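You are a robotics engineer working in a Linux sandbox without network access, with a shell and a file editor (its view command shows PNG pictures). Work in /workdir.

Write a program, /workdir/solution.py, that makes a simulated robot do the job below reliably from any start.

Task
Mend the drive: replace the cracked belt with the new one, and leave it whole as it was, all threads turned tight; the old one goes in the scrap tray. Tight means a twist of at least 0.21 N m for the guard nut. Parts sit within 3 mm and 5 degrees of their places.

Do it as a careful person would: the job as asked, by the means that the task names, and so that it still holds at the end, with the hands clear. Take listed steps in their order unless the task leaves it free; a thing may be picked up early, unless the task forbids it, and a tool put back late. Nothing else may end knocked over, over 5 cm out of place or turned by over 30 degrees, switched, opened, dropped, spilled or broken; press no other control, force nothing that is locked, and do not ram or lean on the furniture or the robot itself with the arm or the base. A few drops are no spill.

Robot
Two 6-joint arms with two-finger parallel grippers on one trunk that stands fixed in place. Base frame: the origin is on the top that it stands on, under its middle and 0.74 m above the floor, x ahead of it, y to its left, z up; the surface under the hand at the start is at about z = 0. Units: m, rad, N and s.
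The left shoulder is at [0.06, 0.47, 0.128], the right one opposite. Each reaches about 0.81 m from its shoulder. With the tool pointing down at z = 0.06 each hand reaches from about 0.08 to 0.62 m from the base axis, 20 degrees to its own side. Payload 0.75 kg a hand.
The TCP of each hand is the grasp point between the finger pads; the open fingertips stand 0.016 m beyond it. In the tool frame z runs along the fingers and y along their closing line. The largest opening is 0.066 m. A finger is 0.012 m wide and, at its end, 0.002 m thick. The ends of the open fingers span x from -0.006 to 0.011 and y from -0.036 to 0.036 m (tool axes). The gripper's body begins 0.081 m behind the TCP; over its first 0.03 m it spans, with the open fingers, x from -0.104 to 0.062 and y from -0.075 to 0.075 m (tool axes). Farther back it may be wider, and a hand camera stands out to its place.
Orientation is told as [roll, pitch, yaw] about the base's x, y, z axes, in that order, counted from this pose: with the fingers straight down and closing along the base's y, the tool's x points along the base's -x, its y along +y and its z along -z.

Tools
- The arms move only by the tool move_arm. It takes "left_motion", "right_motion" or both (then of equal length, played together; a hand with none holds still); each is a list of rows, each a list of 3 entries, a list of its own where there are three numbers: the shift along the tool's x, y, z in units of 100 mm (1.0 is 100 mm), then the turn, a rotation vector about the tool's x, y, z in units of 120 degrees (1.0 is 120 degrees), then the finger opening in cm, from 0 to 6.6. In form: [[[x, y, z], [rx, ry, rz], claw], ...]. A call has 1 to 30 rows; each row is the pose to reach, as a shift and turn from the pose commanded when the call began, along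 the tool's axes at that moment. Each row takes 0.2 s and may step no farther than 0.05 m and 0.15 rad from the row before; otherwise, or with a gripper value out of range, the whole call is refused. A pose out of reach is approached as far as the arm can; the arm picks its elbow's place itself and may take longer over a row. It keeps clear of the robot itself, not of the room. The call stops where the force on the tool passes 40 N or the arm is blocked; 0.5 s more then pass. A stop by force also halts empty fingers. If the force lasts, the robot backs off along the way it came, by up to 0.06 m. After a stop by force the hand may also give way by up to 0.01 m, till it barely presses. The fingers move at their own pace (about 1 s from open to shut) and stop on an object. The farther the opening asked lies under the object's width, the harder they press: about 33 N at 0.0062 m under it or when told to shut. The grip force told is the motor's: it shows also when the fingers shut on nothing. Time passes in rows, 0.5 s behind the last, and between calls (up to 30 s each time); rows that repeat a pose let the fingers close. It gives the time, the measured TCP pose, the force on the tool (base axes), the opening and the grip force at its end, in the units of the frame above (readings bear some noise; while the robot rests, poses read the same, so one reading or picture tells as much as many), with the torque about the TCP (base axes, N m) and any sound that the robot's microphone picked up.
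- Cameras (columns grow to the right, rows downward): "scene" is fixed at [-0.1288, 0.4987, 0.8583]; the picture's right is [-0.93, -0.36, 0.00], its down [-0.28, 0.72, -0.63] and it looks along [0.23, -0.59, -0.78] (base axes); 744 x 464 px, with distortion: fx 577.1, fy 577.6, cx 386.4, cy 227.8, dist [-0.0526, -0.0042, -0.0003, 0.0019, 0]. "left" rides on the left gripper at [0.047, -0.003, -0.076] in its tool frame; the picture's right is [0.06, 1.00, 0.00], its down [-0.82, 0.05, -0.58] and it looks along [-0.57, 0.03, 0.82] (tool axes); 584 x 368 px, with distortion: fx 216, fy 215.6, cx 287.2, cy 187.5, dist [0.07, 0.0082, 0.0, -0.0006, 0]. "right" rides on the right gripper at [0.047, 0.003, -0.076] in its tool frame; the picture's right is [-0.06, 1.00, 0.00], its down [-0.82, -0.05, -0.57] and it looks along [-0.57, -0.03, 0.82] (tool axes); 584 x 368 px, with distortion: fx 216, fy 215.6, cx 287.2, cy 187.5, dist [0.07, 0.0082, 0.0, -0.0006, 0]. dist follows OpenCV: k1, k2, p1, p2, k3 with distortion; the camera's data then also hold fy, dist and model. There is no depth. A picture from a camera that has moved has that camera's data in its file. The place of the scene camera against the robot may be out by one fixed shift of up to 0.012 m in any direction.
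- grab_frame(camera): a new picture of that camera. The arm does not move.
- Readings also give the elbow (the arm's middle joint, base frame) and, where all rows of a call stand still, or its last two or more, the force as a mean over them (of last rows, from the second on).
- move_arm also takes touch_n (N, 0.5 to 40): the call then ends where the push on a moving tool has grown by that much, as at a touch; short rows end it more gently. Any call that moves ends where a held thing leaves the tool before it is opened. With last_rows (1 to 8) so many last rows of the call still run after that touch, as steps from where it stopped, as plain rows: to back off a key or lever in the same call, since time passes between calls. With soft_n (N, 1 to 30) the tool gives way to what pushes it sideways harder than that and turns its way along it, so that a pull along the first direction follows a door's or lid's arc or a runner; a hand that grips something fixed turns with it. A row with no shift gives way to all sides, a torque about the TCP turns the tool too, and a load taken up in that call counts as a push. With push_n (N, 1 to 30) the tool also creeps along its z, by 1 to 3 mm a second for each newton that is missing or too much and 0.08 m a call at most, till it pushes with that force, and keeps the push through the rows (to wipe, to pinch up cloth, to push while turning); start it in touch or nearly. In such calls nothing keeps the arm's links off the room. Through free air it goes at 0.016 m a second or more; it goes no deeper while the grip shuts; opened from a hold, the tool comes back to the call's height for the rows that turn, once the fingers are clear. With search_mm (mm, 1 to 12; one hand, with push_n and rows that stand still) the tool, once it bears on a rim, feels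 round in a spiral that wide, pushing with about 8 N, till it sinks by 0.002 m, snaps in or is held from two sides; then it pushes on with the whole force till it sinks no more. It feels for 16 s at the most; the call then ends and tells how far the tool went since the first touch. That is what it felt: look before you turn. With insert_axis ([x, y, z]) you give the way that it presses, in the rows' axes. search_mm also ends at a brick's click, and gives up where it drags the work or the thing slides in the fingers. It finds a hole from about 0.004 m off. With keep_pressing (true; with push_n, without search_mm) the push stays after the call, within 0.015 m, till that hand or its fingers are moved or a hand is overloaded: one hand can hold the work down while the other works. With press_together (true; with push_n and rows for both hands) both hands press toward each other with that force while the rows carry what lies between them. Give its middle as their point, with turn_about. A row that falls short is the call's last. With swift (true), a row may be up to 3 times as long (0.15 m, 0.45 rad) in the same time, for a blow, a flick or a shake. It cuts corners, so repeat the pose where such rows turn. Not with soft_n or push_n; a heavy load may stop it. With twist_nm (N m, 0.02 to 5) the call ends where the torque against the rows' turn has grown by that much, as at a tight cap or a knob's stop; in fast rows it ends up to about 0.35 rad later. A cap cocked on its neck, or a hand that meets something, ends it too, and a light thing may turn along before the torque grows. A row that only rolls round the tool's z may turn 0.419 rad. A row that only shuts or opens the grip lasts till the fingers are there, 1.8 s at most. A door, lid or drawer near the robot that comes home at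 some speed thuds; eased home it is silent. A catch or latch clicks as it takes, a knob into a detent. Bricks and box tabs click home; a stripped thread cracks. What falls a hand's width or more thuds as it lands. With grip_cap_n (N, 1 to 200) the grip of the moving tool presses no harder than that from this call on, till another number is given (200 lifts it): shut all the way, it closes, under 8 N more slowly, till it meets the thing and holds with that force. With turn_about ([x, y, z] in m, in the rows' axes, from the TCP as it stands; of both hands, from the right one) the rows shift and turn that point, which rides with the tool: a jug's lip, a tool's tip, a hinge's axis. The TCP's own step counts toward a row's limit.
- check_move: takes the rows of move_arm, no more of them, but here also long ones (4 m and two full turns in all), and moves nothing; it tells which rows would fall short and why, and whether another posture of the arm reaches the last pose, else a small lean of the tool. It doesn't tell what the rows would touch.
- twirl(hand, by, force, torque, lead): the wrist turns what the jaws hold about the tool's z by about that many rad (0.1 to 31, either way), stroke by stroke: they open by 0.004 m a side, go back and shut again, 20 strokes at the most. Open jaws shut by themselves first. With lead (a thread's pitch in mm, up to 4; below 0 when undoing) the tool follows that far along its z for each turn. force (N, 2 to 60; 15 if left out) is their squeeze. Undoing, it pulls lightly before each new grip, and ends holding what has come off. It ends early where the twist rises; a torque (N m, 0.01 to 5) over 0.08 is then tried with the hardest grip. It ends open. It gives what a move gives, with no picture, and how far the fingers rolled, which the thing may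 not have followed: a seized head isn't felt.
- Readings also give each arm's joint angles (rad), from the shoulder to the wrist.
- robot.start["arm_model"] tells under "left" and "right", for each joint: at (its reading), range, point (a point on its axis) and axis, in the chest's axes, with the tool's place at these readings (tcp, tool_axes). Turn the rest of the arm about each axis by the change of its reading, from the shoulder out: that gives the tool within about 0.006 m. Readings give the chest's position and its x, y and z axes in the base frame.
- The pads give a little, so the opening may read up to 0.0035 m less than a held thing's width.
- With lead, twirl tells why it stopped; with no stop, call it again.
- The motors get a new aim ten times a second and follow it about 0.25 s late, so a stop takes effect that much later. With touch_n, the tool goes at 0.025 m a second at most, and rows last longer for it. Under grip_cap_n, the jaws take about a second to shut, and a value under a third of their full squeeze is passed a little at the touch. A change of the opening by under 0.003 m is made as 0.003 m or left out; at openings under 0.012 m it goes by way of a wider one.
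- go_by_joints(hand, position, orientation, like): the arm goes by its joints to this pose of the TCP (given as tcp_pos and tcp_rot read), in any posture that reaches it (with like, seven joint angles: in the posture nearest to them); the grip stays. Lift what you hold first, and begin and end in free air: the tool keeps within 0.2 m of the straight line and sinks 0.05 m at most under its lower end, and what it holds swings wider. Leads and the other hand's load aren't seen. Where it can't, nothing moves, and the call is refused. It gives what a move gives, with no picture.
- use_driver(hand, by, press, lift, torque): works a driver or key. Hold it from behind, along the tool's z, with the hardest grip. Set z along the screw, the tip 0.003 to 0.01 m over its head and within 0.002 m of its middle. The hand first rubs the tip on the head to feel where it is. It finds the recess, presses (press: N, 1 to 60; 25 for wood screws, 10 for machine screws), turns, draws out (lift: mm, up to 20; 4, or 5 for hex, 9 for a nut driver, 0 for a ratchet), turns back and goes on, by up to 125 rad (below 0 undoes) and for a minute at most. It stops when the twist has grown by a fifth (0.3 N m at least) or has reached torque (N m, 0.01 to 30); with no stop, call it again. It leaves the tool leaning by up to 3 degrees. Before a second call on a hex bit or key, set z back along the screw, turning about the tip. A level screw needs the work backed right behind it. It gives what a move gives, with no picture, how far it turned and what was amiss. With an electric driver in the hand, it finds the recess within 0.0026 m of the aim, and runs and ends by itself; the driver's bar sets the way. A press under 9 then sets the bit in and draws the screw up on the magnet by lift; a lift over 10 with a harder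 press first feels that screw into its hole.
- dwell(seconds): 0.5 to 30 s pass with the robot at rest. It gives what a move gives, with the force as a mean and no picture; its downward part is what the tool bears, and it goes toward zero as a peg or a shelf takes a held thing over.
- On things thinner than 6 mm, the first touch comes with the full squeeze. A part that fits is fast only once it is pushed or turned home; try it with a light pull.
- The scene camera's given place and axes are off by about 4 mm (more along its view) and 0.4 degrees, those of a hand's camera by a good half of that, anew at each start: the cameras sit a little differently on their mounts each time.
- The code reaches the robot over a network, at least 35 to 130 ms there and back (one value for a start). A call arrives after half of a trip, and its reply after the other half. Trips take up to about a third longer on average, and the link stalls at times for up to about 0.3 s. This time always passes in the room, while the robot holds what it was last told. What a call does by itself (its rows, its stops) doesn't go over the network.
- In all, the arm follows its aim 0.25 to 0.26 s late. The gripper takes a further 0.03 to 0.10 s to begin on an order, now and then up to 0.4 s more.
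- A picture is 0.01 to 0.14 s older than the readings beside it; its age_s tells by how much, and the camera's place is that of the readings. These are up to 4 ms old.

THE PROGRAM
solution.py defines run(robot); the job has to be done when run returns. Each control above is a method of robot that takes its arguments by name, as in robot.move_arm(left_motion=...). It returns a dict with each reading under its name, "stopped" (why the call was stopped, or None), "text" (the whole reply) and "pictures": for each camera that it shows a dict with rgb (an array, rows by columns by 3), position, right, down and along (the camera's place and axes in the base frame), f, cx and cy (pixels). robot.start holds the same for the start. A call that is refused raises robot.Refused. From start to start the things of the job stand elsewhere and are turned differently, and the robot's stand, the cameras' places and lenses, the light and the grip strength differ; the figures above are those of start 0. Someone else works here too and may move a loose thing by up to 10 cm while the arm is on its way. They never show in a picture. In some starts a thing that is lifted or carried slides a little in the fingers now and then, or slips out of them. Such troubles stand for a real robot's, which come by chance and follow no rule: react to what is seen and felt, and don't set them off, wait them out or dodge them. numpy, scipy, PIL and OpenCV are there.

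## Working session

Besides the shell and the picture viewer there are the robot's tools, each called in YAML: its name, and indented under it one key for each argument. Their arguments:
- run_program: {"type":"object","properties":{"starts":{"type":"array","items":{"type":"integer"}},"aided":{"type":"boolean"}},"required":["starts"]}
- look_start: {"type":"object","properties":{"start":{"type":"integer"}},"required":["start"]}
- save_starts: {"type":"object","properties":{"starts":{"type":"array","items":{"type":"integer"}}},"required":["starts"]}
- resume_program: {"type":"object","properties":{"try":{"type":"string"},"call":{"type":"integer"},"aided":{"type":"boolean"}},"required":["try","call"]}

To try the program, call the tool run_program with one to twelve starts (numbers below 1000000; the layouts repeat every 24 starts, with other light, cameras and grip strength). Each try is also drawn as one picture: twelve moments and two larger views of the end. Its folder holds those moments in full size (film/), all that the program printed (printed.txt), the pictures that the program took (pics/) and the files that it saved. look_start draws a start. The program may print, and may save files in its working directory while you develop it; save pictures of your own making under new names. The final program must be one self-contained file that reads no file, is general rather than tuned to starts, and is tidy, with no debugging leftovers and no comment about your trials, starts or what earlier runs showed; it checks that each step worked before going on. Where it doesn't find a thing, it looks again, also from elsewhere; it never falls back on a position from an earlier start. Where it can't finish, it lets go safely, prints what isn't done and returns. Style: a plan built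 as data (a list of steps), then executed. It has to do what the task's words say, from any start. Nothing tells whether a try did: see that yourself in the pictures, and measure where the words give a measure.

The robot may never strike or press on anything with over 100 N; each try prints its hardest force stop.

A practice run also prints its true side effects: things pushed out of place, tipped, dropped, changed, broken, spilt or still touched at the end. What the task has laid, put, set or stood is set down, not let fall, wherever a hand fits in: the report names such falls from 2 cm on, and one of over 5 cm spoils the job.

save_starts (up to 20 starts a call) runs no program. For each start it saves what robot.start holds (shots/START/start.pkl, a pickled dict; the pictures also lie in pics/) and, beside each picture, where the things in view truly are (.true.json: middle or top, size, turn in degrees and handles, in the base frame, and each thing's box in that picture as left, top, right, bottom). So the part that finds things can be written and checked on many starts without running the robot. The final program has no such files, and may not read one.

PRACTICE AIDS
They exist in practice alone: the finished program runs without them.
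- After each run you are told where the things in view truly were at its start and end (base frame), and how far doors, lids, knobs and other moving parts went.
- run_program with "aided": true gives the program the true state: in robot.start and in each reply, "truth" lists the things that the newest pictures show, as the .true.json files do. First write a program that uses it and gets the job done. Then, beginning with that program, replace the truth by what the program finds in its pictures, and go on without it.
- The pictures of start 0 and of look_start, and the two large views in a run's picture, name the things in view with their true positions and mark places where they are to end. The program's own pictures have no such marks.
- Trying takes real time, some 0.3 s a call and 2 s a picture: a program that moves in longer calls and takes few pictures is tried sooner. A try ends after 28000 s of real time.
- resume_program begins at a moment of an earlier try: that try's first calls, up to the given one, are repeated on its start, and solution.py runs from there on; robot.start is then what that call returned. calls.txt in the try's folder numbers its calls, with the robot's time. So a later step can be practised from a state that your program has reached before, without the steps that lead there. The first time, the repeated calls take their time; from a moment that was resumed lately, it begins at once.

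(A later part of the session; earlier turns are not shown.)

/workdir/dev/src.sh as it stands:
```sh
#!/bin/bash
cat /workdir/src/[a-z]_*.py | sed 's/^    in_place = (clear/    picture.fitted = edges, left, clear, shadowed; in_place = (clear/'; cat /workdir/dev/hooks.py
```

run_program:
  starts: [62,67,68,69,70,71,72,73,74,75,76,77]
  aided: true

```text
start 62: the program ran to its end; ended at 961 s after 497 calls; force stops 0; side effects: none; picture: runs/029_start62/film.png
truly, at the start (base frame, m): large toothed pulley middle [0.18, -0.152, 0.063], turned 90.0 degrees; small toothed pulley middle [0.18, -0.04, 0.063], turned 90.0 degrees; new belt middle [0.273, -0.007, 0.008], turned -78.0 degrees; belt guard middle [0.18, -0.1, 0.11], turned 90.0 degrees; large pulley flange middle [0.18, -0.152, 0.082], turned 90.0 degrees; guard nut middle [0.18, -0.212, 0.117], turned 90.0 degrees; small pulley flange middle [0.18, -0.04, 0.082], turned 90.0 degrees; guard nut middle [0.18, 0.012, 0.117], turned 90.0 degrees; cracked belt middle [0.18, -0.101, 0.064], turned 90.0 degrees; scrap tray middle [0.105, 0.22, 0.023], turned 90.0 degrees
truly, at the end (base frame, m): large toothed pulley middle [0.18, -0.152, 0.063], turned 89.0 degrees; small toothed pulley middle [0.18, -0.04, 0.063], turned 93.0 degrees; new belt middle [0.181, -0.101, 0.064], turned 90.0 degrees; belt guard middle [0.179, -0.099, 0.11], turned 90.0 degrees; large pulley flange middle [0.18, -0.152, 0.082], turned 120.0 degrees; guard nut middle [0.18, -0.212, 0.117], turned -179.0 degrees; small pulley flange middle [0.18, -0.04, 0.082], turned 90.0 degrees; guard nut middle [0.18, 0.012, 0.117], turned -144.0 degrees; cracked belt middle [0.118, 0.217, 0.016], turned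 90.0 degrees; scrap tray top [0.105, 0.221, 0.008], turned -90.0 degrees; scrap tray middle [0.105, 0.221, 0.023], turned 90.0 degrees
The belt is replaced and the drive is whole again.

start 67: the program ran to its end; ended at 1047 s after 543 calls; force stops 0; side effects: none; picture: runs/029_start67/film.png
truly, at the start (base frame, m): new belt middle [0.019, -0.198, 0.008], turned -65.0 degrees; belt guard middle [0.12, 0.1, 0.11], turned -90.0 degrees; guard nut middle [0.12, 0.212, 0.117], turned -90.0 degrees; guard nut middle [0.12, -0.012, 0.117], turned -90.0 degrees; cracked belt middle [0.12, 0.101, 0.064], turned -90.0 degrees; scrap tray top [0.195, -0.22, 0.008], turned 90.0 degrees; leaflet middle [0.411, 0.184, 0.133], turned -98.0 degrees; scrap tray middle [0.195, -0.22, 0.023], turned -90.0 degrees
truly, at the end (base frame, m): new belt middle [0.12, 0.102, 0.064], turned -90.0 degrees; belt guard middle [0.121, 0.099, 0.11], turned -90.0 degrees; guard nut middle [0.12, 0.212, 0.117], turned 17.0 degrees; guard nut middle [0.12, -0.012, 0.117], turned 58.0 degrees; cracked belt middle [0.181, -0.221, 0.016], turned -90.0 degrees; scrap tray top [0.195, -0.22, 0.008], turned 90.0 degrees; leaflet middle [0.411, 0.184, 0.133], turned -98.0 degrees; scrap tray middle [0.195, -0.22, 0.023], turned -90.0 degrees; roll of belting middle [0.62, -0.48, 0.02], turned 90.0 degrees
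press on the small flange: the small flange is not where it was
The belt is replaced and the drive is whole again.

start 68: the program ran to its end; ended at 1017 s after 550 calls; force stops 0; side effects: none; picture: runs/029_start68/film.png
truly, at the start (base frame, m): new belt middle [0.27, 0.13, 0.008], turned -52.0 degrees; belt guard middle [0.18, -0.1, 0.11], turned 90.0 degrees; guard nut middle [0.18, -0.212, 0.117], turned 90.0 degrees; guard nut middle [0.18, 0.012, 0.117], turned 90.0 degrees; cracked belt middle [0.18, -0.101, 0.064], turned 90.0 degrees; scrap tray top [0.105, 0.22, 0.008], turned -90.0 degrees; scrap tray middle [0.105, 0.22, 0.023], turned 90.0 degrees
truly, at the end (base frame, m): large toothed pulley middle [0.18, -0.152, 0.063], turned 90.0 degrees; small toothed pulley middle [0.18, -0.04, 0.063], turned 79.0 degrees; new belt middle [0.18, -0.102, 0.064], turned 90.0 degrees; belt guard middle [0.18, -0.101, 0.11], turned 90.0 degrees; guard nut middle [0.18, -0.212, 0.117], turned -163.0 degrees; small pulley flange middle [0.18, -0.04, 0.082], turned 164.0 degrees; guard nut middle [0.18, 0.012, 0.117], turned -177.0 degrees; cracked belt middle [0.119, 0.218, 0.016], turned 90.0 degrees; scrap tray top [0.107, 0.22, 0.008], turned -90.0 degrees; scrap tray middle [0.107, 0.22, 0.023], turned 90.0 degrees
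The belt is replaced and the drive is whole again.

start 69: the program ran to its end; ended at 932 s after 518 calls; force stops 0; side effects: none; picture: runs/029_start69/film.png
truly, at the start (base frame, m): large toothed pulley middle [0.18, -0.152, 0.063], turned 90.0 degrees; small toothed pulley middle [0.18, -0.04, 0.063], turned 90.0 degrees; new belt middle [0.287, 0.05, 0.008], turned 58.0 degrees; belt guard middle [0.18, -0.1, 0.11], turned 90.0 degrees; large pulley flange middle [0.18, -0.152, 0.082], turned 90.0 degrees; guard nut middle [0.18, -0.212, 0.117], turned 90.0 degrees; small pulley flange middle [0.18, -0.04, 0.082], turned 90.0 degrees; guard nut middle [0.18, 0.012, 0.117], turned 90.0 degrees; cracked belt middle [0.18, -0.101, 0.064], turned 90.0 degrees; scrap tray top [0.105, 0.22, 0.008], turned -90.0 degrees; scrap tray middle [0.105, 0.22, 0.023], turned 90.0 degrees
truly, at the end (base frame, m): large toothed pulley middle [0.18, -0.152, 0.063], turned 89.0 degrees; small toothed pulley middle [0.18, -0.04, 0.063], turned 87.0 degrees; new belt middle [0.181, -0.102, 0.064], turned 90.0 degrees; belt guard middle [0.179, -0.101, 0.11], turned 90.0 degrees; large pulley flange middle [0.18, -0.152, 0.082], turned 91.0 degrees; guard nut middle [0.18, -0.212, 0.117], turned -142.0 degrees; small pulley flange middle [0.18, -0.04, 0.082], turned 75.0 degrees; guard nut middle [0.18, 0.012, 0.117], turned -101.0 degrees; cracked belt middle [0.119, 0.219, 0.016], turned 90.0 degrees; scrap tray top [0.105, 0.22, 0.008], turned -90.0 degrees; scrap tray middle [0.105, 0.22, 0.023], turned 90.0 degrees
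The belt is replaced and the drive is whole again.

start 70: the program ran to its end; ended at 984 s after 517 calls; force stops 0; side effects: none; picture: runs/029_start70/film.png
truly, at the start (base frame, m): large toothed pulley middle [0.12, 0.152, 0.063], turned -90.0 degrees; small toothed pulley middle [0.12, 0.04, 0.063], turned -90.0 degrees; new belt middle [0.011, -0.321, 0.008], turned 165.0 degrees; belt guard middle [0.12, 0.1, 0.11], turned -90.0 degrees; large pulley flange middle [0.12, 0.152, 0.082], turned -90.0 degrees; guard nut middle [0.12, 0.212, 0.117], turned -90.0 degrees; guard nut middle [0.12, -0.012, 0.117], turned -90.0 degrees; cracked belt middle [0.12, 0.101, 0.064], turned -90.0 degrees; scrap tray top [0.195, -0.22, 0.008], turned 90.0 degrees; leaflet middle [0.441, 0.184, 0.133], turned -85.0 degrees; scrap tray middle [0.195, -0.22, 0.023], turned -90.0 degrees
truly, at the end (base frame, m): large toothed pulley middle [0.12, 0.152, 0.063], turned -90.0 degrees; small toothed pulley middle [0.12, 0.041, 0.063], turned -100.0 degrees; new belt middle [0.12, 0.102, 0.064], turned -90.0 degrees; belt guard middle [0.12, 0.1, 0.11], turned -90.0 degrees; large pulley flange middle [0.12, 0.152, 0.082], turned 5.0 degrees; guard nut middle [0.12, 0.212, 0.117], turned -6.0 degrees; guard nut middle [0.12, -0.012, 0.117], turned 74.0 degrees; cracked belt middle [0.181, -0.221, 0.016], turned -90.0 degrees; scrap tray top [0.195, -0.22, 0.008], turned 90.0 degrees; leaflet middle [0.441, 0.184, 0.133], turned -85.0 degrees; scrap tray middle [0.195, -0.22, 0.023], turned -90.0 degrees; roll of belting middle [0.62, -0.48, 0.02], turned 90.0 degrees
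press on the large flange: the large flange is not where it was
The belt is replaced and the drive is whole again.

start 71: the program ran to its end; ended at 992 s after 514 calls; force stops 0; side effects: none; picture: runs/029_start71/film.png
truly, at the start (base frame, m): large toothed pulley middle [0.12, 0.152, 0.063], turned -90.0 degrees; small toothed pulley middle [0.12, 0.04, 0.063], turned -90.0 degrees; new belt middle [0.003, -0.135, 0.008], turned 42.0 degrees; belt guard middle [0.12, 0.1, 0.11], turned -90.0 degrees; large pulley flange middle [0.12, 0.152, 0.082], turned -90.0 degrees; guard nut middle [0.12, 0.212, 0.117], turned -90.0 degrees; guard nut middle [0.12, -0.012, 0.117], turned -90.0 degrees; cracked belt middle [0.12, 0.101, 0.064], turned -90.0 degrees; scrap tray top [0.195, -0.22, 0.008], turned 90.0 degrees; leaflet middle [0.412, 0.094, 0.133], turned -92.0 degrees; scrap tray middle [0.195, -0.22, 0.023], turned -90.0 degrees
truly, at the end (base frame, m): large toothed pulley middle [0.12, 0.152, 0.063], turned -90.0 degrees; small toothed pulley middle [0.12, 0.04, 0.063], turned -74.0 degrees; new belt middle [0.12, 0.102, 0.064], turned -90.0 degrees; belt guard middle [0.12, 0.1, 0.11], turned -90.0 degrees; large pulley flange middle [0.12, 0.152, 0.082], turned -90.0 degrees; guard nut middle [0.12, 0.212, 0.117], turned 71.0 degrees; guard nut middle [0.12, -0.012, 0.117], turned 72.0 degrees; cracked belt middle [0.189, -0.221, 0.016], turned -90.0 degrees; scrap tray top [0.202, -0.221, 0.008], turned 90.0 degrees; scrap tray middle [0.202, -0.221, 0.023], turned -90.0 degrees; roll of belting middle [0.62, -0.48, 0.02], turned 90.0 degrees; leaflet middle [0.412, 0.094, 0.133], turned -92.0 degrees
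The belt is replaced and the drive is whole again.

start 72: the program ran to its end; ended at 955 s after 506 calls; force stops 0; side effects: none; picture: runs/029_start72/film.png
truly, at the start (base frame, m): large toothed pulley middle [0.12, 0.152, 0.063], turned -90.0 degrees; small toothed pulley middle [0.12, 0.04, 0.063], turned -90.0 degrees; new belt middle [0.023, -0.132, 0.008], turned 31.0 degrees; belt guard middle [0.12, 0.1, 0.11], turned -90.0 degrees; large pulley flange middle [0.12, 0.152, 0.082], turned -90.0 degrees; guard nut middle [0.12, 0.212, 0.117], turned -90.0 degrees; small pulley flange middle [0.12, 0.04, 0.082], turned -90.0 degrees; guard nut middle [0.12, -0.012, 0.117], turned -90.0 degrees; cracked belt middle [0.12, 0.101, 0.064], turned -90.0 degrees; scrap tray top [0.195, -0.22, 0.008], turned 90.0 degrees; leaflet middle [0.397, 0.024, 0.133], turned -89.0 degrees; scrap tray middle [0.195, -0.22, 0.023], turned -90.0 degrees
truly, at the end (base frame, m): large toothed pulley middle [0.12, 0.152, 0.063], turned -89.0 degrees; small toothed pulley middle [0.12, 0.04, 0.063], turned -88.0 degrees; new belt middle [0.12, 0.102, 0.064], turned -90.0 degrees; belt guard middle [0.121, 0.099, 0.11], turned -90.0 degrees; large pulley flange middle [0.12, 0.152, 0.082], turned -90.0 degrees; guard nut middle [0.12, 0.212, 0.117], turned 111.0 degrees; small pulley flange middle [0.12, 0.04, 0.082], turned -105.0 degrees; guard nut middle [0.12, -0.012, 0.117], turned 83.0 degrees; cracked belt middle [0.175, -0.22, 0.016], turned -90.0 degrees; scrap tray top [0.187, -0.221, 0.008], turned 90.0 degrees; scrap tray middle [0.187, -0.221, 0.023], turned -90.0 degrees; roll of belting middle [0.62, -0.48, 0.02], turned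 90.0 degrees
The belt is replaced and the drive is whole again.

start 73: the program ran to its end; ended at 1020 s after 539 calls; force stops 0; side effects: none; picture: runs/029_start73/film.png
truly, at the start (base frame, m): new belt middle [0.041, -0.27, 0.008], turned 71.0 degrees; belt guard middle [0.12, 0.1, 0.11], turned -90.0 degrees; guard nut middle [0.12, 0.212, 0.117], turned -90.0 degrees; guard nut middle [0.12, -0.012, 0.117], turned -90.0 degrees; scrap tray top [0.195, -0.22, 0.008], turned 90.0 degrees; leaflet middle [0.378, 0.21, 0.133], turned -109.0 degrees; scrap tray middle [0.195, -0.22, 0.023], turned -90.0 degrees
truly, at the end (base frame, m): belt guard middle [0.12, 0.1, 0.11], turned -90.0 degrees; guard nut middle [0.12, 0.212, 0.117], turned 2.0 degrees; guard nut middle [0.12, -0.012, 0.117], turned 86.0 degrees; cracked belt middle [0.206, -0.22, 0.016], turned -90.0 degrees; scrap tray top [0.195, -0.22, 0.008], turned 90.0 degrees; leaflet middle [0.378, 0.21, 0.133], turned -109.0 degrees; scrap tray middle [0.195, -0.22, 0.023], turned -90.0 degrees; roll of belting middle [0.62, -0.48, 0.02], turned 90.0 degrees
press on the large flange: the large flange is not where it was
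The belt is replaced and the drive is whole again.

start 74: the program ran to its end; ended at 937 s after 502 calls; force stops 0; side effects: none; picture: runs/029_start74/film.png
truly, at the start (base frame, m): large toothed pulley middle [0.18, -0.152, 0.063], turned 90.0 degrees; small toothed pulley middle [0.18, -0.04, 0.063], turned 90.0 degrees; new belt middle [0.273, 0.191, 0.008], turned 85.0 degrees; belt guard middle [0.18, -0.1, 0.11], turned 90.0 degrees; large pulley flange middle [0.18, -0.152, 0.082], turned 90.0 degrees; guard nut middle [0.18, -0.212, 0.117], turned 90.0 degrees; small pulley flange middle [0.18, -0.04, 0.082], turned 90.0 degrees; guard nut middle [0.18, 0.012, 0.117], turned 90.0 degrees; cracked belt middle [0.18, -0.101, 0.064], turned 90.0 degrees; scrap tray top [0.105, 0.22, 0.008], turned -90.0 degrees; scrap tray middle [0.105, 0.22, 0.023], turned 90.0 degrees
truly, at the end (base frame, m): large toothed pulley middle [0.18, -0.152, 0.063], turned 90.0 degrees; small toothed pulley middle [0.18, -0.04, 0.063], turned 91.0 degrees; new belt middle [0.181, -0.102, 0.064], turned 90.0 degrees; belt guard middle [0.18, -0.1, 0.11], turned 90.0 degrees; large pulley flange middle [0.18, -0.152, 0.082], turned 90.0 degrees; guard nut middle [0.18, -0.212, 0.117], turned -135.0 degrees; small pulley flange middle [0.18, -0.04, 0.082], turned 150.0 degrees; guard nut middle [0.18, 0.012, 0.117], turned 47.0 degrees; cracked belt middle [0.117, 0.218, 0.016], turned 90.0 degrees; scrap tray top [0.105, 0.22, 0.008], turned -90.0 degrees; scrap tray middle [0.105, 0.22, 0.023], turned 90.0 degrees
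The belt is replaced and the drive is whole again.

start 75: the program ran to its end; ended at 1067 s after 531 calls; force stops 0; side effects: none; picture: runs/029_start75/film.png
truly, at the start (base frame, m): large toothed pulley middle [0.12, 0.152, 0.063], turned -90.0 degrees; small toothed pulley middle [0.12, 0.04, 0.063], turned -90.0 degrees; new belt middle [0.018, -0.237, 0.008], turned -22.0 degrees; belt guard middle [0.12, 0.1, 0.11], turned -90.0 degrees; large pulley flange middle [0.12, 0.152, 0.082], turned -90.0 degrees; guard nut middle [0.12, 0.212, 0.117], turned -90.0 degrees; guard nut middle [0.12, -0.012, 0.117], turned -90.0 degrees; cracked belt middle [0.12, 0.101, 0.064], turned -90.0 degrees; scrap tray top [0.195, -0.22, 0.008], turned 90.0 degrees; leaflet middle [0.351, 0.177, 0.133], turned -74.0 degrees; scrap tray middle [0.195, -0.22, 0.023], turned -90.0 degrees
truly, at the end (base frame, m): large toothed pulley middle [0.12, 0.152, 0.063], turned -90.0 degrees; small toothed pulley middle [0.12, 0.04, 0.063], turned -89.0 degrees; new belt middle [0.12, 0.102, 0.064], turned -90.0 degrees; belt guard middle [0.119, 0.1, 0.11], turned -90.0 degrees; large pulley flange middle [0.12, 0.152, 0.082], turned -90.0 degrees; guard nut middle [0.12, 0.212, 0.117], turned 51.0 degrees; guard nut middle [0.12, -0.012, 0.117], turned 62.0 degrees; cracked belt middle [0.183, -0.22, 0.016], turned -90.0 degrees; scrap tray top [0.195, -0.22, 0.008], turned 90.0 degrees; leaflet middle [0.351, 0.177, 0.133], turned -74.0 degrees; scrap tray middle [0.195, -0.22, 0.023], turned -90.0 degrees; roll of belting middle [0.62, -0.48, 0.02], turned 90.0 degrees
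screw the first nut tight: the first nut is not where it was
The belt is replaced and the drive is whole again.

start 76: the program ran to its end; ended at 913 s after 497 calls; force stops 0; side effects: none; picture: runs/029_start76/film.png
truly, at the start (base frame, m): large toothed pulley middle [0.18, -0.152, 0.063], turned 90.0 degrees; small toothed pulley middle [0.18, -0.04, 0.063], turned 90.0 degrees; new belt middle [0.303, 0.017, 0.008], turned 140.0 degrees; belt guard middle [0.18, -0.1, 0.11], turned 90.0 degrees; guard nut middle [0.18, -0.212, 0.117], turned 90.0 degrees; guard nut middle [0.18, 0.012, 0.117], turned 90.0 degrees; cracked belt middle [0.18, -0.101, 0.064], turned 90.0 degrees; scrap tray top [0.214, 0.249, 0.008], turned -1.0 degrees; scrap tray middle [0.214, 0.249, 0.023], turned 179.0 degrees
truly, at the end (base frame, m): small toothed pulley middle [0.18, -0.04, 0.063], turned 88.0 degrees; new belt middle [0.18, -0.102, 0.064], turned 90.0 degrees; belt guard middle [0.18, -0.1, 0.11], turned 90.0 degrees; guard nut middle [0.18, -0.212, 0.117], turned 135.0 degrees; small pulley flange middle [0.18, -0.04, 0.082], turned 105.0 degrees; guard nut middle [0.18, 0.012, 0.117], turned -177.0 degrees; cracked belt middle [0.216, 0.261, 0.016], turned 178.0 degrees; scrap tray top [0.214, 0.249, 0.008], turned -1.0 degrees; scrap tray middle [0.214, 0.249, 0.023], turned 179.0 degrees
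The belt is replaced and the drive is whole again.

start 77: the program ran to its end; ended at 944 s after 499 calls; force stops 0; side effects: none; picture: runs/029_start77/film.png
truly, at the start (base frame, m): large toothed pulley middle [0.12, 0.152, 0.063], turned -90.0 degrees; new belt middle [0.035, -0.181, 0.008], turned -100.0 degrees; belt guard middle [0.12, 0.1, 0.11], turned -90.0 degrees; guard nut middle [0.12, 0.212, 0.117], turned -90.0 degrees; guard nut middle [0.12, -0.012, 0.117], turned -90.0 degrees; cracked belt middle [0.12, 0.101, 0.064], turned -90.0 degrees; scrap tray top [0.195, -0.22, 0.008], turned 90.0 degrees; leaflet middle [0.419, 0.225, 0.133], turned -92.0 degrees; scrap tray middle [0.195, -0.22, 0.023], turned -90.0 degrees
truly, at the end (base frame, m): large toothed pulley middle [0.12, 0.152, 0.063], turned -90.0 degrees; new belt middle [0.12, 0.102, 0.064], turned -90.0 degrees; belt guard middle [0.12, 0.1, 0.11], turned -90.0 degrees; guard nut middle [0.12, 0.212, 0.117], turned 84.0 degrees; guard nut middle [0.12, -0.012, 0.117], turned 52.0 degrees; cracked belt middle [0.176, -0.219, 0.016], turned -90.0 degrees; scrap tray top [0.188, -0.22, 0.008], turned 90.0 degrees; leaflet middle [0.419, 0.225, 0.133], turned -92.0 degrees; scrap tray middle [0.188, -0.22, 0.023], turned -90.0 degrees; roll of belting middle [0.62, -0.48, 0.02], turned 90.0 degrees
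The belt is replaced and the drive is whole again.
```

View /workdir/runs/029_start72/film.png

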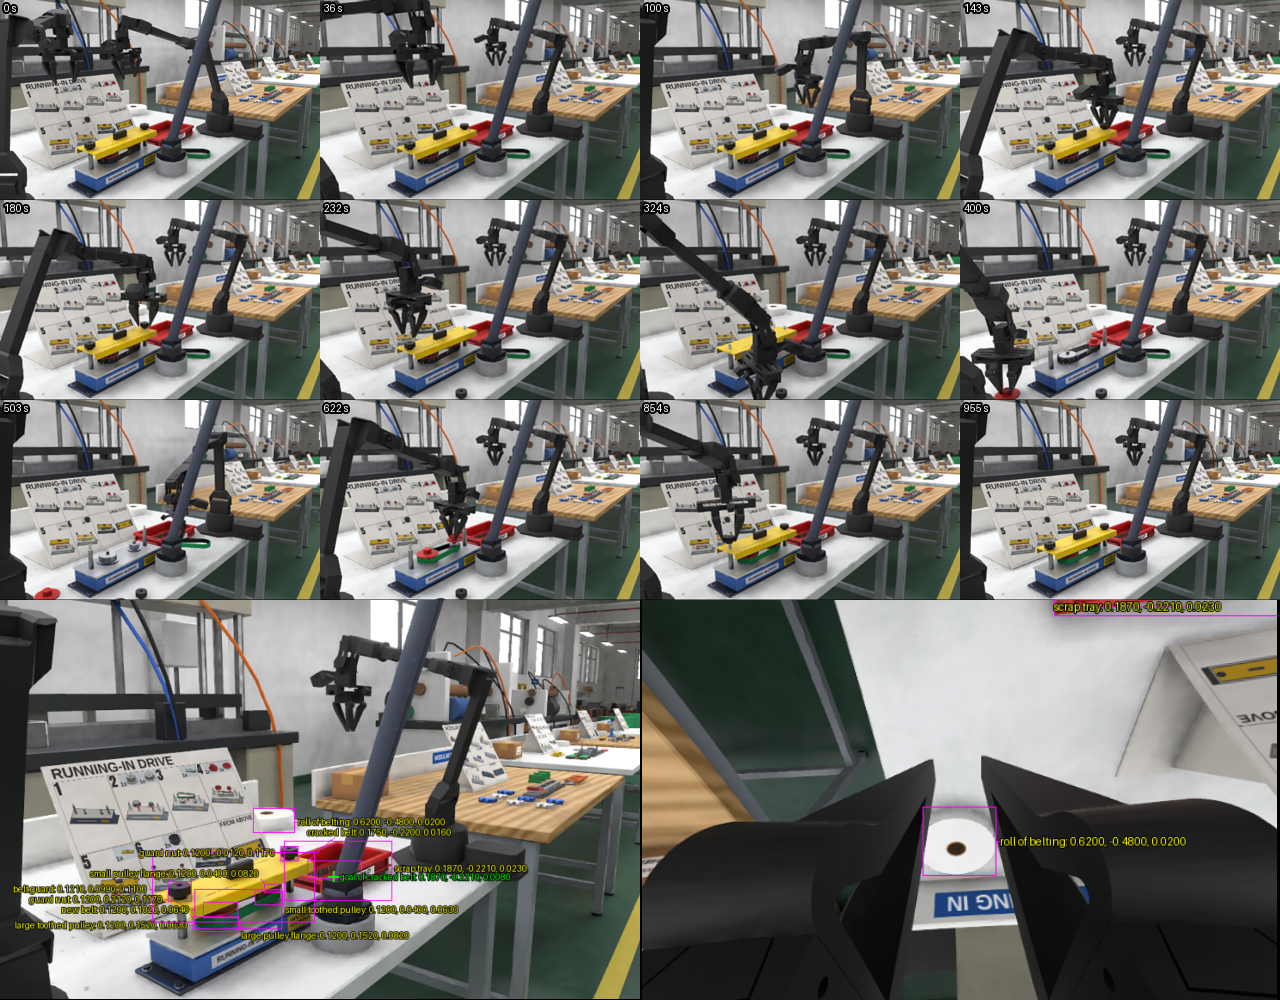

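```bash
cd /workdir && cat dev/b.sh && dev/b.sh final && wc solution.py && awk 'length>120{print FILENAME": "FNR": "length}' solution.py; python3 -m py_compile solution.py && echo ok; grep -n -i -E "open\(|pickle|truth|debug|dev\b|trial|start [0-9]|run 0|imwrite|TODO|XXX" solution.py
```

```text
#!/bin/bash
# usage: b.sh [RUN STEP [STOP [extra.py]]]  -> solution.py with development hooks;  b.sh final -> plain
cd /workdir
if [ "$1" = final ]; then cat src/[a-z]_*.py > solution.py; else
{ dev/src.sh
if [ -n "$1" ] && [ "$1" != - ]; then echo "RESUME = ('$1', '$2')"; grep "^== $2 " runs/$1/dev.txt | head -1 >&2; else echo "RESUME = None"; fi
echo "STOP = ${3:-None}"; [ -n "$4" ] && cat $4; } > solution.py; fi
python3 -m py_compile solution.py
 1719 10229 83497 solution.py
ok
```

```bash
cd /workdir && sed -n 1,520p solution.py
```

```text
"""Replace the cracked belt of the drive and put the drive together again.

The arms read their own pose badly, so the program keeps one Kalman estimate of the arms' reading
errors and of the places of all parts, and corrects it by fitting the parts' outlines to the pictures.
Units are m, rad and N; poses are 4 x 4 matrices.
"""
from itertools import chain, product

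import cv2
import numpy as np
from scipy import ndimage
from scipy.linalg import block_diag
from scipy.spatial import ConvexHull
from scipy.spatial.transform import Rotation

MM = 0.001
DEG = np.pi / 180


class Trouble(Exception):
    """A step did not work."""


# ---------------------------------------------------------------- geometry

DOWN = np.diag([-1.0, 1.0, -1.0])


def pose(position=(0, 0, 0), rotation=np.eye(3)):
    T = np.eye(4)
    T[:3, :3], T[:3, 3] = rotation, position
    return T


def rot(vector):
    return cv2.Rodrigues(np.asarray(vector, float))[0]


def flat(x=0.0, y=0.0, z=0.0, yaw=0.0):
    """The pose of a level thing."""
    return pose((x, y, z), rot([0, 0, yaw]))


def grip_at(x=0.0, y=0.0, z=0.0, yaw=0.0):
    """The pose of a tool that points straight down; its camera looks towards yaw."""
    return pose((x, y, z), rot([0, 0, yaw]) @ DOWN)


def inv(T):
    return pose(-T[:3, :3].T @ T[:3, 3], T[:3, :3].T)


def apply(T, points):
    return np.asarray(points) @ T[:3, :3].T + T[:3, 3]


def nudge(six):
    """The pose made of a shift and a rotation vector."""
    return pose(six[:3], rot(six[3:]))


def offset(A, B=np.eye(4)):
    """The shift and rotation vector that lead from pose B to pose A, in the outer axes."""
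    return np.r_[A[:3, 3] - B[:3, 3], Rotation.from_matrix(A[:3, :3] @ B[:3, :3].T).as_rotvec()]


def raised(T, height):
    return flat(z=height) @ T


def spun(T, angle, centre=None):
    """A pose turned about the vertical through centre, or through itself."""
    centre = T[:3, 3] if centre is None else centre
    return flat(*centre, angle) @ flat(*-centre) @ T


def heading(T):
    return np.arctan2(T[1, 0], T[0, 0])


def tilt(T):
    return np.arccos(min(1.0, abs(T[2, 2])))


def wrap(angle, period=2 * np.pi):
    return (angle + period / 2) % period - period / 2


def length(v):
    return np.linalg.norm(v, axis=-1)


def unit(v):
    return v / np.maximum(length(v), 1e-12)[..., None]


def ramp(x, low, high):
    return np.clip((x - low) / (high - low), 0, 1)


# ---------------------------------------------------------------- pictures

YELLOW, DARK, LIGHT, METAL, RED, GREEN = range(6)


def paints(colour):
    """How much white-balanced colours look like each paint, from 0 to 1."""
    r, g, b = colour[..., 0], colour[..., 1], colour[..., 2]
    top = np.maximum(np.maximum(r, g), b) + 0.02
    spread = top - 0.02 - np.minimum(np.minimum(r, g), b)
    yellow = ramp((np.minimum(r, g) - b) / top, 0.2, 0.42) * ramp(top, 0.33, 0.5)
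    red = ramp((r - np.maximum(g, b)) / top, 0.25, 0.45) * ramp(top, 0.1, 0.2)
    green = ramp((g - np.maximum(r, b)) / top, 0.15, 0.33) * ramp(top, 0.1, 0.2)
    blue = ramp((b - r) / top, 0.2, 0.4) * ramp(top, 0.15, 0.3)
    black = ramp(top, 0.58, 0.42) * ramp(spread, 0.4, 0.25) * (1 - red)
    light = ramp((r + g + b) / 3, 0.3, 0.5) * ramp(spread / top, 0.45, 0.25)
    return np.stack([yellow, np.maximum(np.maximum(blue, black), green), light, light, red, green], -1)


class Picture:
    """A white-balanced picture with its lens, its camera's pose and the pixels that the fingers hide."""

    def __init__(self, data):
        self.rgb = np.asarray(data["rgb"])
        self.height, self.width = self.rgb.shape[:2]
        u, _, v = np.linalg.svd(np.transpose([data["right"], data["down"], data["along"]]))
        self.camera = pose(data["position"], u @ v)
        self.lens = np.array([[data["f"], 0, data["cx"]], [0, data.get("fy", data["f"]), data["cy"]], [0, 0, 1]])
        self.distortion = np.array(data.get("dist", [0] * 5), float)
        image = cv2.GaussianBlur(self.rgb.astype(np.float32), (0, 0), 0.6)
        pixels = image.reshape(-1, 3)[::7]
        floor = pixels.min(1)
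        self.image = image / np.median(pixels[floor >= np.percentile(floor, 88)], 0)
        self.hidden = np.zeros((self.height, self.width), np.float32)

    def project(self, points, camera=None):
        local = apply(inv(self.camera if camera is None else camera), points)
        depth = np.maximum(local[..., 2], 1e-4)
        x, y = local[..., 0] / depth, local[..., 1] / depth
        r = np.minimum(x * x + y * y, 3.0)
        k1, k2, p1, p2, k3 = self.distortion
        gain = 1 + r * (k1 + r * (k2 + r * k3))
        bent = np.stack([x * gain + 2 * p1 * x * y + p2 * (r + 2 * x * x),
                         y * gain + p1 * (r + 2 * y * y) + 2 * p2 * x * y], -1)
        return bent * self.lens.diagonal()[:2] + self.lens[:2, 2]

    def rays(self, pixels):
        pixels = np.asarray(pixels, float).reshape(-1, 1, 2)
        xy = cv2.undistortPointsIter(pixels, self.lens, self.distortion, None, None, (3, 20, 1e-7))[:, 0]
        return unit(np.c_[xy, np.ones(len(xy))] @ self.camera[:3, :3].T)

    def on_plane(self, pixels, z):
        rays = self.rays(pixels)
        return self.camera[:3, 3] + rays * (z - self.camera[2, 3]) / rays[:, 2:]

    def sample(self, pixels, image=None, outside=0):
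        pixels = pixels.astype(np.float32)
        return cv2.remap(self.image if image is None else image, pixels[..., 0], pixels[..., 1],
                         cv2.INTER_CUBIC if image is None else cv2.INTER_LINEAR, borderValue=outside)

    def shows(self, pixels):
        return self.sample(pixels.reshape(-1, 1, 2), self.hidden, 1).reshape(pixels.shape[:-1]) < 0.01

    def slopes(self, points, normals):
        """Pixels along the normals for each small shift and turn of the points, in the camera's axes."""
        local, origin = apply(inv(self.camera), points), np.eye(4)
        moved = self.project(local + 1e-5 * np.eye(3)[:, None], origin) - self.project(local, origin)
        by_shift = (moved * normals).sum(-1).T / 1e-5
        return np.c_[by_shift, np.cross(local, by_shift)]

    def find_edges(self, pixels, normals, paint, reach):
        """How far along each normal the paint really ends (sought within reach), how clearly, and where it is
        lost in shadow.
        """
        reach = np.broadcast_to(reach, len(pixels))[:, None]
        span = np.arange(-np.ceil(reach.max()) - 3, np.ceil(reach.max()) + 3.1, 0.5)
        lines = pixels[:, None] + span[:, None] * normals[:, None]
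        colour, row = self.sample(lines), np.arange(len(pixels))
        painted = paints(colour)[row, :, paint]
        inside, outside = painted[:, 2:-10], painted[:, 10:-2] * (paint != METAL)[:, None]
        grey = colour.mean(-1) + 0.02
        outside *= 1 - 0.5 * (paint == DARK)[:, None] * ramp(grey[:, 10:-2] / grey[:, 2:-10], 1.4, 2.2)
        shown = self.sample(lines, self.hidden, 1) < 0.5
        contrast = length(colour[:, 7:-5] - colour[:, 5:-7])
        away = np.abs(span[6:-6]) / reach
        score = np.minimum(contrast, 0.3) * inside * (1 - outside) * (1 - 0.4 * away ** 2)
        score += 0.05 * contrast * (inside > 0.5) * (outside < 0.5)
        score *= shown[:, 2:-10] * shown[:, 10:-2] * (away <= 1)
        best = score.argmax(1) + 6
        change = unit(colour[row, best + 4] - colour[row, best - 4])
        steep = np.maximum(((colour[:, 2:] - colour[:, :-2]) * change[:, None]).sum(-1), 0)
        for _ in range(2):
            near = np.clip(best[:, None] + np.arange(-3, 4), 1, len(span) - 2)
            peak = np.take_along_axis(steep, near - 1, 1)
            best = near[row, peak.argmax(1)]
        peak = np.maximum(peak - 0.5 * peak.max(1, keepdims=True), 0)
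        shadowed = (paint == DARK) & (painted[:, np.abs(span) < 3.1].min(1) > 0.5)
        return (peak * span[near]).sum(1) / (peak.sum(1) + 1e-9), ramp(score.max(1), 0.02, 0.08), shadowed

    def best_shift(self, pixels, normals, paint, reach):
        """The shift in pixels that lays a whole outline best on the picture."""
        pad = reach + 12
        painted = np.where(self.hidden[..., None] > 0, np.nan, paints(self.image))
        painted = np.pad(painted, ((pad, pad), (pad, pad), (0, 0)), constant_values=np.nan)
        du, dv = np.meshgrid(*[np.arange(-reach, reach + 1, 2)] * 2)
        few = slice(None, None, 1 + len(pixels) // 250)

        def paint_at(distance):
            u, v = ((pixels + distance * normals)[few].round().astype(int) + pad).T
            return painted[v[:, None, None] + dv, u[:, None, None] + du, paint[few, None, None]]

        score = sum(np.nan_to_num(paint_at(-d) - paint_at(d), nan=0.2).mean(0) for d in (3, 7)) / 2
        best = (score - 0.1 * (du ** 2 + dv ** 2) / reach ** 2).argmax()
        return np.array([du.flat[best], dv.flat[best]])


# ---------------------------------------------------------------- shapes

def box(x, y, z, paint, bevel=0.0, traced=True):
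    """A solid between pairs of limits given in mm. Only the outlines of traced solids are measured."""
    signs = np.array([[a, b, c] for a in (-1, 1) for b in (-1, 1) for c in (-1, 1)])
    middle, half = np.mean([x, y, z], 1), np.abs(np.diff([x, y, z])[:, 0]) / 2
    cuts = bevel * (1 - np.eye(3)) if bevel else np.zeros((1, 3))
    return np.vstack([middle + signs * (half - cut) for cut in cuts]) * MM, paint, traced


def disc(x, radius, z, paint, sides=32, traced=True, y=0.0):
    """An upright cylinder given in mm, or a cone where two radii are given."""
    angle = np.arange(sides) * 2 * np.pi / sides
    radii = np.broadcast_to(radius, 2) * (1 + np.pi ** 2 / (3 * sides ** 2))
    rings = [np.c_[x + r * np.cos(angle), y + r * np.sin(angle), np.full(sides, h)] for r, h in zip(radii, z)]
    return np.vstack(rings) * MM, paint, traced


class Shape:
    """A union of painted convex solids, with sample points along their edges."""

    def __init__(self, solids):
        planes, samples, self.first_plane = [], [], []
        for corners, paint, traced in solids:
            hull, first = ConvexHull(corners), len(planes)
            twin = (np.abs(hull.equations[:, None] - hull.equations).max(-1) < 1e-6).argmax(1)
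            distinct, face = np.unique(twin, return_inverse=True)
            self.first_plane.append(first)
            planes.extend(hull.equations[distinct])
            for i, corner in zip(*np.nonzero(traced & (face[:, None] < face[hull.neighbors]))):
                a, b = corners[np.delete(hull.simplices[i], corner)]
                count = max(1, round(length(b - a) / (2 * MM)))
                faces = first + face[[i, hull.neighbors[i, corner]]]
                samples += [np.r_[a + (b - a) * (k + 0.5) / count, (b - a) / count, faces, paint] for k in range(count)]
        planes, samples = np.array(planes), np.reshape(samples, (-1, 9))
        self.normals, self.distances = planes[:, :3], -planes[:, 3]
        self.points, self.steps = samples[:, :3], samples[:, 3:6]
        self.faces, self.edge_paint = samples[:, 6:8].astype(int), samples[:, 8].astype(int)
        self.solid_paint = np.array([solid[1] for solid in solids])
        corners = np.vstack([solid[0] for solid in solids])
        self.middle = (corners.min(0) + corners.max(0)) / 2
        self.radius = length(corners - self.middle).max()
        self.probes = np.unique((self.points / (12 * MM)).round(), axis=0, return_index=True)[1]
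        self.probes = self.points[self.probes]

    def cast(self, origin, rays):
        """How far each ray goes till it meets the shape, and the paint that it meets."""
        distance, paint = np.full(len(rays), np.inf), np.zeros(len(rays), int)
        near = length(np.cross(rays, self.middle - origin)) < self.radius
        if near.any():
            slope = (rays[near] @ self.normals.T).astype(np.float32)
            slope[np.abs(slope) < 1e-9] = 1e-9
            t = (self.distances - self.normals @ origin).astype(np.float32) / slope
            enter = np.maximum.reduceat(np.where(slope < 0, t, -np.inf), self.first_plane, axis=1)
            leave = np.minimum.reduceat(np.where(slope > 0, t, np.inf), self.first_plane, axis=1)
            enter = np.where((enter < leave) & (enter > 0), enter, np.inf)
            distance[near], paint[near] = enter.min(1), self.solid_paint[enter.argmin(1)]
        return distance, paint

    def silhouette(self, T, picture):
        """The edge samples on the solids' rims: points, pixels, outward normals, paints, lengths in pixels."""
        eye = picture.camera[:3, 3]
        facing = self.normals @ apply(inv(T), eye) > self.distances
        points = apply(T, self.points)
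        rim = facing[self.faces[:, 0]] != facing[self.faces[:, 1]]
        rim &= (points - eye) @ picture.camera[:3, 2] > 0.02
        points, outward = points[rim], self.normals[self.faces[rim]].sum(1)
        pixels = picture.project(points)
        along = (picture.project(points + 0.05 * self.steps[rim] @ T[:3, :3].T) - pixels) / 0.05
        normals = unit(along[:, ::-1] * [1, -1])
        normals[(normals * (picture.project(points + 1e-4 * outward @ T[:3, :3].T) - pixels)).sum(1) < 0] *= -1
        return points, pixels, normals, self.edge_paint[rim], length(along)


def cast(placed, origin, rays):
    """Distance and paint of what the rays meet first among (shape, pose) pairs, else of the table."""
    distance, paint = np.full(len(rays), np.inf), np.full(len(rays), LIGHT)
    for shape, T in placed:
        d, p = shape.cast(apply(inv(T), origin), rays @ T[:3, :3])
        paint, distance = np.where(d < distance, p, paint), np.minimum(d, distance)
    return distance, paint


def heights(placed, places):
    """How high the placed shapes stand over each (x, y)."""
    sky = np.array([0, 0, 200.0])
    rays = unit(np.c_[places.reshape(-1, 2), np.zeros(places.size // 2)] - sky)
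    return np.maximum(sky[2] + cast(placed, sky, rays)[0] * rays[:, 2], 0).reshape(places.shape[:-1])


class Outline:
    """The samples of the wanted shapes' rims that a picture should show against another paint."""

    def __init__(self, picture, placed, wanted):
        rims = [placed[k][0].silhouette(placed[k][1], picture) for k in wanted]
        self.points, self.pixels, self.normals, self.paint, self.size = (np.concatenate(c) for c in zip(*rims))
        self.owner = np.repeat(wanted, [len(rim[0]) for rim in rims])
        eye = picture.camera[:3, 3]
        if len(self):
            self.keep(picture.shows(self.pixels - 3 * self.normals) & picture.shows(self.pixels + 3 * self.normals))
        if len(self):
            self.keep(cast(placed, eye, unit(self.points - eye))[0] > length(self.points - eye) - 0.6 * MM)
        if len(self):
            beside = np.vstack([self.pixels + k * self.normals for k in (-2, 0.5, 2.5)])
            same = cast(placed, eye, picture.rays(beside))[1].reshape(3, -1) == self.paint
            self.keep(same[0] & ~same[1] & ~same[2])

    def __len__(self):
        return len(self.owner)

    def keep(self, chosen):
        vars(self).update({name: column[chosen] for name, column in vars(self).items()})


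# ---------------------------------------------------------------- what is known

def spread(side, up, lean, turn):
    """Standard deviations of a level thing's pose, from mm and degrees."""
    return np.array([side * MM, side * MM, up * MM, lean * DEG, lean * DEG, turn * DEG])


class Belief:
    """One joint Gaussian over small corrections to all poses."""

    def __init__(self):
        self.mean, self.cov = np.zeros(0), np.zeros((0, 0))

    def add(self, sigma):
        self.mean = np.r_[self.mean, np.zeros(len(sigma))]
        self.cov = block_diag(self.cov, np.diag(np.square(sigma)))
        return np.arange(len(self.mean) - len(sigma), len(self.mean))

    def forget(self, slots, sigma, keep=0.0):
        self.mean[slots] *= keep
        self.cov[slots] *= keep
        self.cov[:, slots] *= keep
        self.cov[slots, slots] += (1 - keep ** 2) * np.square(sigma)

    def loosen(self, slots, axes):
        self.cov = self.cov.copy()
        self.cov[np.ix_(slots, slots)] += axes @ axes.T

    def solve(self, slopes, misses, weights):
        """Mean and covariance given weighted linear measurements of the change from the present mean."""
        weighted = slopes.T * weights
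        cov = np.linalg.solve(np.eye(len(self.mean)) + self.cov @ weighted @ slopes, self.cov)
        cov = (cov + cov.T) / 2
        return self.mean + cov @ weighted @ misses, cov


class Body:
    """A rigid thing that rests on the table (no parent), sits on another body or is held by an arm."""

    def __init__(self, belief, name, shape):
        self.belief, self.name, self.shape = belief, name, shape
        self.slots = belief.add(np.zeros(6))
        self.parent = self.seat = None

    def pose(self, mean=None):
        mean = self.belief.mean if mean is None else mean
        T = self.seat @ nudge(mean[self.slots])
        return T if self.parent is None else self.parent.pose(mean) @ T

    def is_placed(self):
        return self.seat is not None and (not isinstance(self.parent, Body) or self.parent.is_placed())

    def chain(self):
        return list(self.slots) + ([] if self.parent is None else self.parent.chain())

    def put(self, parent, seat, sigma):
        self.parent, self.seat = parent, seat
        self.belief.forget(self.slots, sigma)

    def hand_to(self, parent, sigma):
        """Give the body another parent where it stands."""
        self.put(parent, self.pose() if parent is None else inv(parent.pose()) @ self.pose(), sigma)


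def twists(camera, body, mean):
    """How each correction shifts and turns a body in the camera's axes."""
    result = np.zeros((6, len(mean)))
    seen_from = camera.eye(mean)
    back = inv(inv(seen_from) @ body.pose(mean))
    own = camera.chain()
    for slot in set(own) ^ set(body.chain()):
        other = mean.copy()
        other[slot] += 1e-5
        T = inv(camera.eye(other) if slot in own else seen_from) @ body.pose(other) @ back
        result[:, slot] = np.r_[T[:3, 3], (T - T.T)[[2, 0, 1], [1, 2, 0]] / 2] / 1e-5
    return result


def fit(belief, camera, picture, bodies, wanted, rough=()):
    """Correct the belief till the wanted bodies' outlines lie on the picture's edges.

    The rough bodies are first sought in a wide window. Returns the new mean and covariance, and for each wanted
    body the length of outline in pixels that should show and the share of it that was found in place.
    """
    mean, cov = belief.mean, belief.cov
    picture.camera = camera.eye(mean)
    motion = {bodies.index(body): twists(camera, body, mean) for body in wanted}

    def trace(chosen):
        picture.camera = camera.eye(mean)
        edges = Outline(picture, [(b.shape, b.pose(mean)) for b in bodies], [bodies.index(b) for b in chosen])
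        local, slopes = picture.slopes(edges.points, edges.normals), np.zeros((len(edges), len(mean)))
        for k, twist in motion.items():
            slopes[edges.owner == k] = local[edges.owner == k] @ twist
        return edges, slopes

    if rough:
        edges, slopes = trace(rough)
        if len(edges) > 10:
            shift = picture.best_shift(edges.pixels, edges.normals, edges.paint, 48)
            mean, _ = belief.solve(slopes, edges.normals @ shift, np.full(len(edges), 10 / len(edges)))
    for widest in (16, 12, 8, 5, 3, 2.5):
        edges, slopes = trace(wanted)
        if not len(edges):
            return belief.mean, belief.cov, {body: (0.0, 0.0) for body in wanted}
        reach = np.clip(3 * np.sqrt(((slopes @ belief.cov) * slopes).sum(1)) + 1.5, 2.5, widest)
        found, clear, shadowed = picture.find_edges(edges.pixels, edges.normals, edges.paint, reach)
        size = np.minimum(edges.size, 5) * np.where(edges.paint == METAL, 0.02, 1)
        weight = clear * size / 3 / np.maximum(1, np.bincount(edges.owner, size)[edges.owner] / 200) / 0.5 ** 2
        misses, left = found + slopes @ (mean - belief.mean), found
        for tolerance in (0.7, 0.35, 0.25):
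            mean, cov = belief.solve(slopes, misses, weight / (1 + (left / (tolerance * np.maximum(reach, 4))) ** 2))
            left = misses - slopes @ (mean - belief.mean)
    picture.camera = camera.eye(mean)
    in_place = (clear > 0.3) & (np.abs(left) < 1.5)
    counted = size * np.where(shadowed & ~in_place, 0.25, 1)
    owners = {body: edges.owner == bodies.index(body) for body in wanted}
    return mean, cov, {body: (size[own].sum(), counted[own & in_place].sum() / (counted[own].sum() + 1e-9))
                       for body, own in owners.items()}


# ---------------------------------------------------------------- arms

TIP = 16.1 * MM
OPEN = 66 * MM
HAND_LENGTH = 0.2
GIVE = 0.2 * MM
CAMERA_MOUNT = {"left": nudge([0.04719, -0.0026, -0.07558, -0.49021, -0.46185, 1.45885]),
                "right": nudge([0.04699, 0.00281, -0.07522, -0.46841, -0.49783, 1.57458])}
FINGER_EDGES = np.array([[[8.45, 0, 16.1], [-1.3, 0, 16.1]], [[17.8, 22.07, -30.3], [8.45, 2.07, 16.1]],
                         [[-1.3, 0, 16.1], [-22.0, 5.75, -40.3]]]) * MM
FINGER_SOLIDS = [np.array([[8.4, 0, 16.1], [-1.3, 0, 16.1], [8.4, 2.1, 16.1], [-1.3, 2.1, 16.1],
                           [21.8, 31, -50], [21.8, 6, -50], [-30, 8, -62], [-30, 31, -62]]) * MM,
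                 np.array([[x, y, z] for x, z in ((30.6, -52), (-30, -62), (29, -66)) for y in (6, 60)]) * MM]
JOINT_ERRORS = np.array([1, 1.2, 1.5, 2, 2.5, 3]) * DEG
FINGER = Shape([(solid, DARK, True) for solid in FINGER_SOLIDS])
PALM = Shape([box((-32, 32), (-75, 75), (-115, -81), DARK), box((30, 62), (-16, 16), (-100, -68), DARK),
              box((-125, -30), (-25, 25), (-150, -95), DARK)])
WOBBLE = np.array([0.4 * MM] * 3 + [0.2 * DEG] * 3)


class Chain:
    """The kinematics of one arm."""
    JOINTS = [0, 1, 3, 4, 5, 6]

    def __init__(self, model, chest):
        self.zero, self.range = np.array(model["at"])[self.JOINTS], np.array(model["range"])[self.JOINTS]
        self.points = np.array(model["point"])[self.JOINTS] + chest
        self.axes = unit(np.array(model["axis"])[self.JOINTS])
        u, _, v = np.linalg.svd(np.transpose(model["tool_axes"]))
        self.tool = pose(np.array(model["tcp"]) + chest, u @ v)

    def forward(self, joints):
        """The tool's pose, and each joint's point and axis."""
        T, points, axes = np.eye(4), [], []
        for axis, point, angle in zip(self.axes, self.points, joints - self.zero):
            points.append(apply(T, point))
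            axes.append(T[:3, :3] @ axis)
            R = rot(axis * angle)
            T = T @ pose(point - R @ point, R)
        return T @ self.tool, np.array(points), np.array(axes)

    def jacobian(self, joints):
        T, points, axes = self.forward(joints)
        return T, np.c_[np.cross(axes, T[:3, 3] - points), axes].T

    def inverse(self, goal, joints):
        """The joint angles for a pose, near the given ones; None where it is out of reach."""
        for _ in range(40):
            T, J = self.jacobian(joints)
            miss = offset(goal, T)
            if np.abs(miss).max() < 1e-5:
                return joints
            step = np.linalg.solve(J.T @ J + 1e-6 * np.eye(6), J.T @ miss)
            joints = joints + step * min(1, 0.4 / np.abs(step).max())
        return None


class Arm:
    """One arm. All its poses are true ones: the readings corrected by the belief."""

    def __init__(self, robot, belief, side):
        self.robot, self.belief, self.side = robot, belief, side
        self.kinematics = Chain(robot.start["arm_model"][side], np.array(robot.start["chest position"]))
        self.joint_slots, self.shift_slots = belief.add(JOINT_ERRORS), belief.add([6 * MM] * 3)
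        self.wobble_slots = belief.add(WOBBLE)
        self.mount = CAMERA_MOUNT[side]
        self.shoulder, self.load, self.heard = self.kinematics.points[1], None, ""
        self.slack, self.owed = np.zeros(6), np.zeros(6)
        self.read(robot.start)
```

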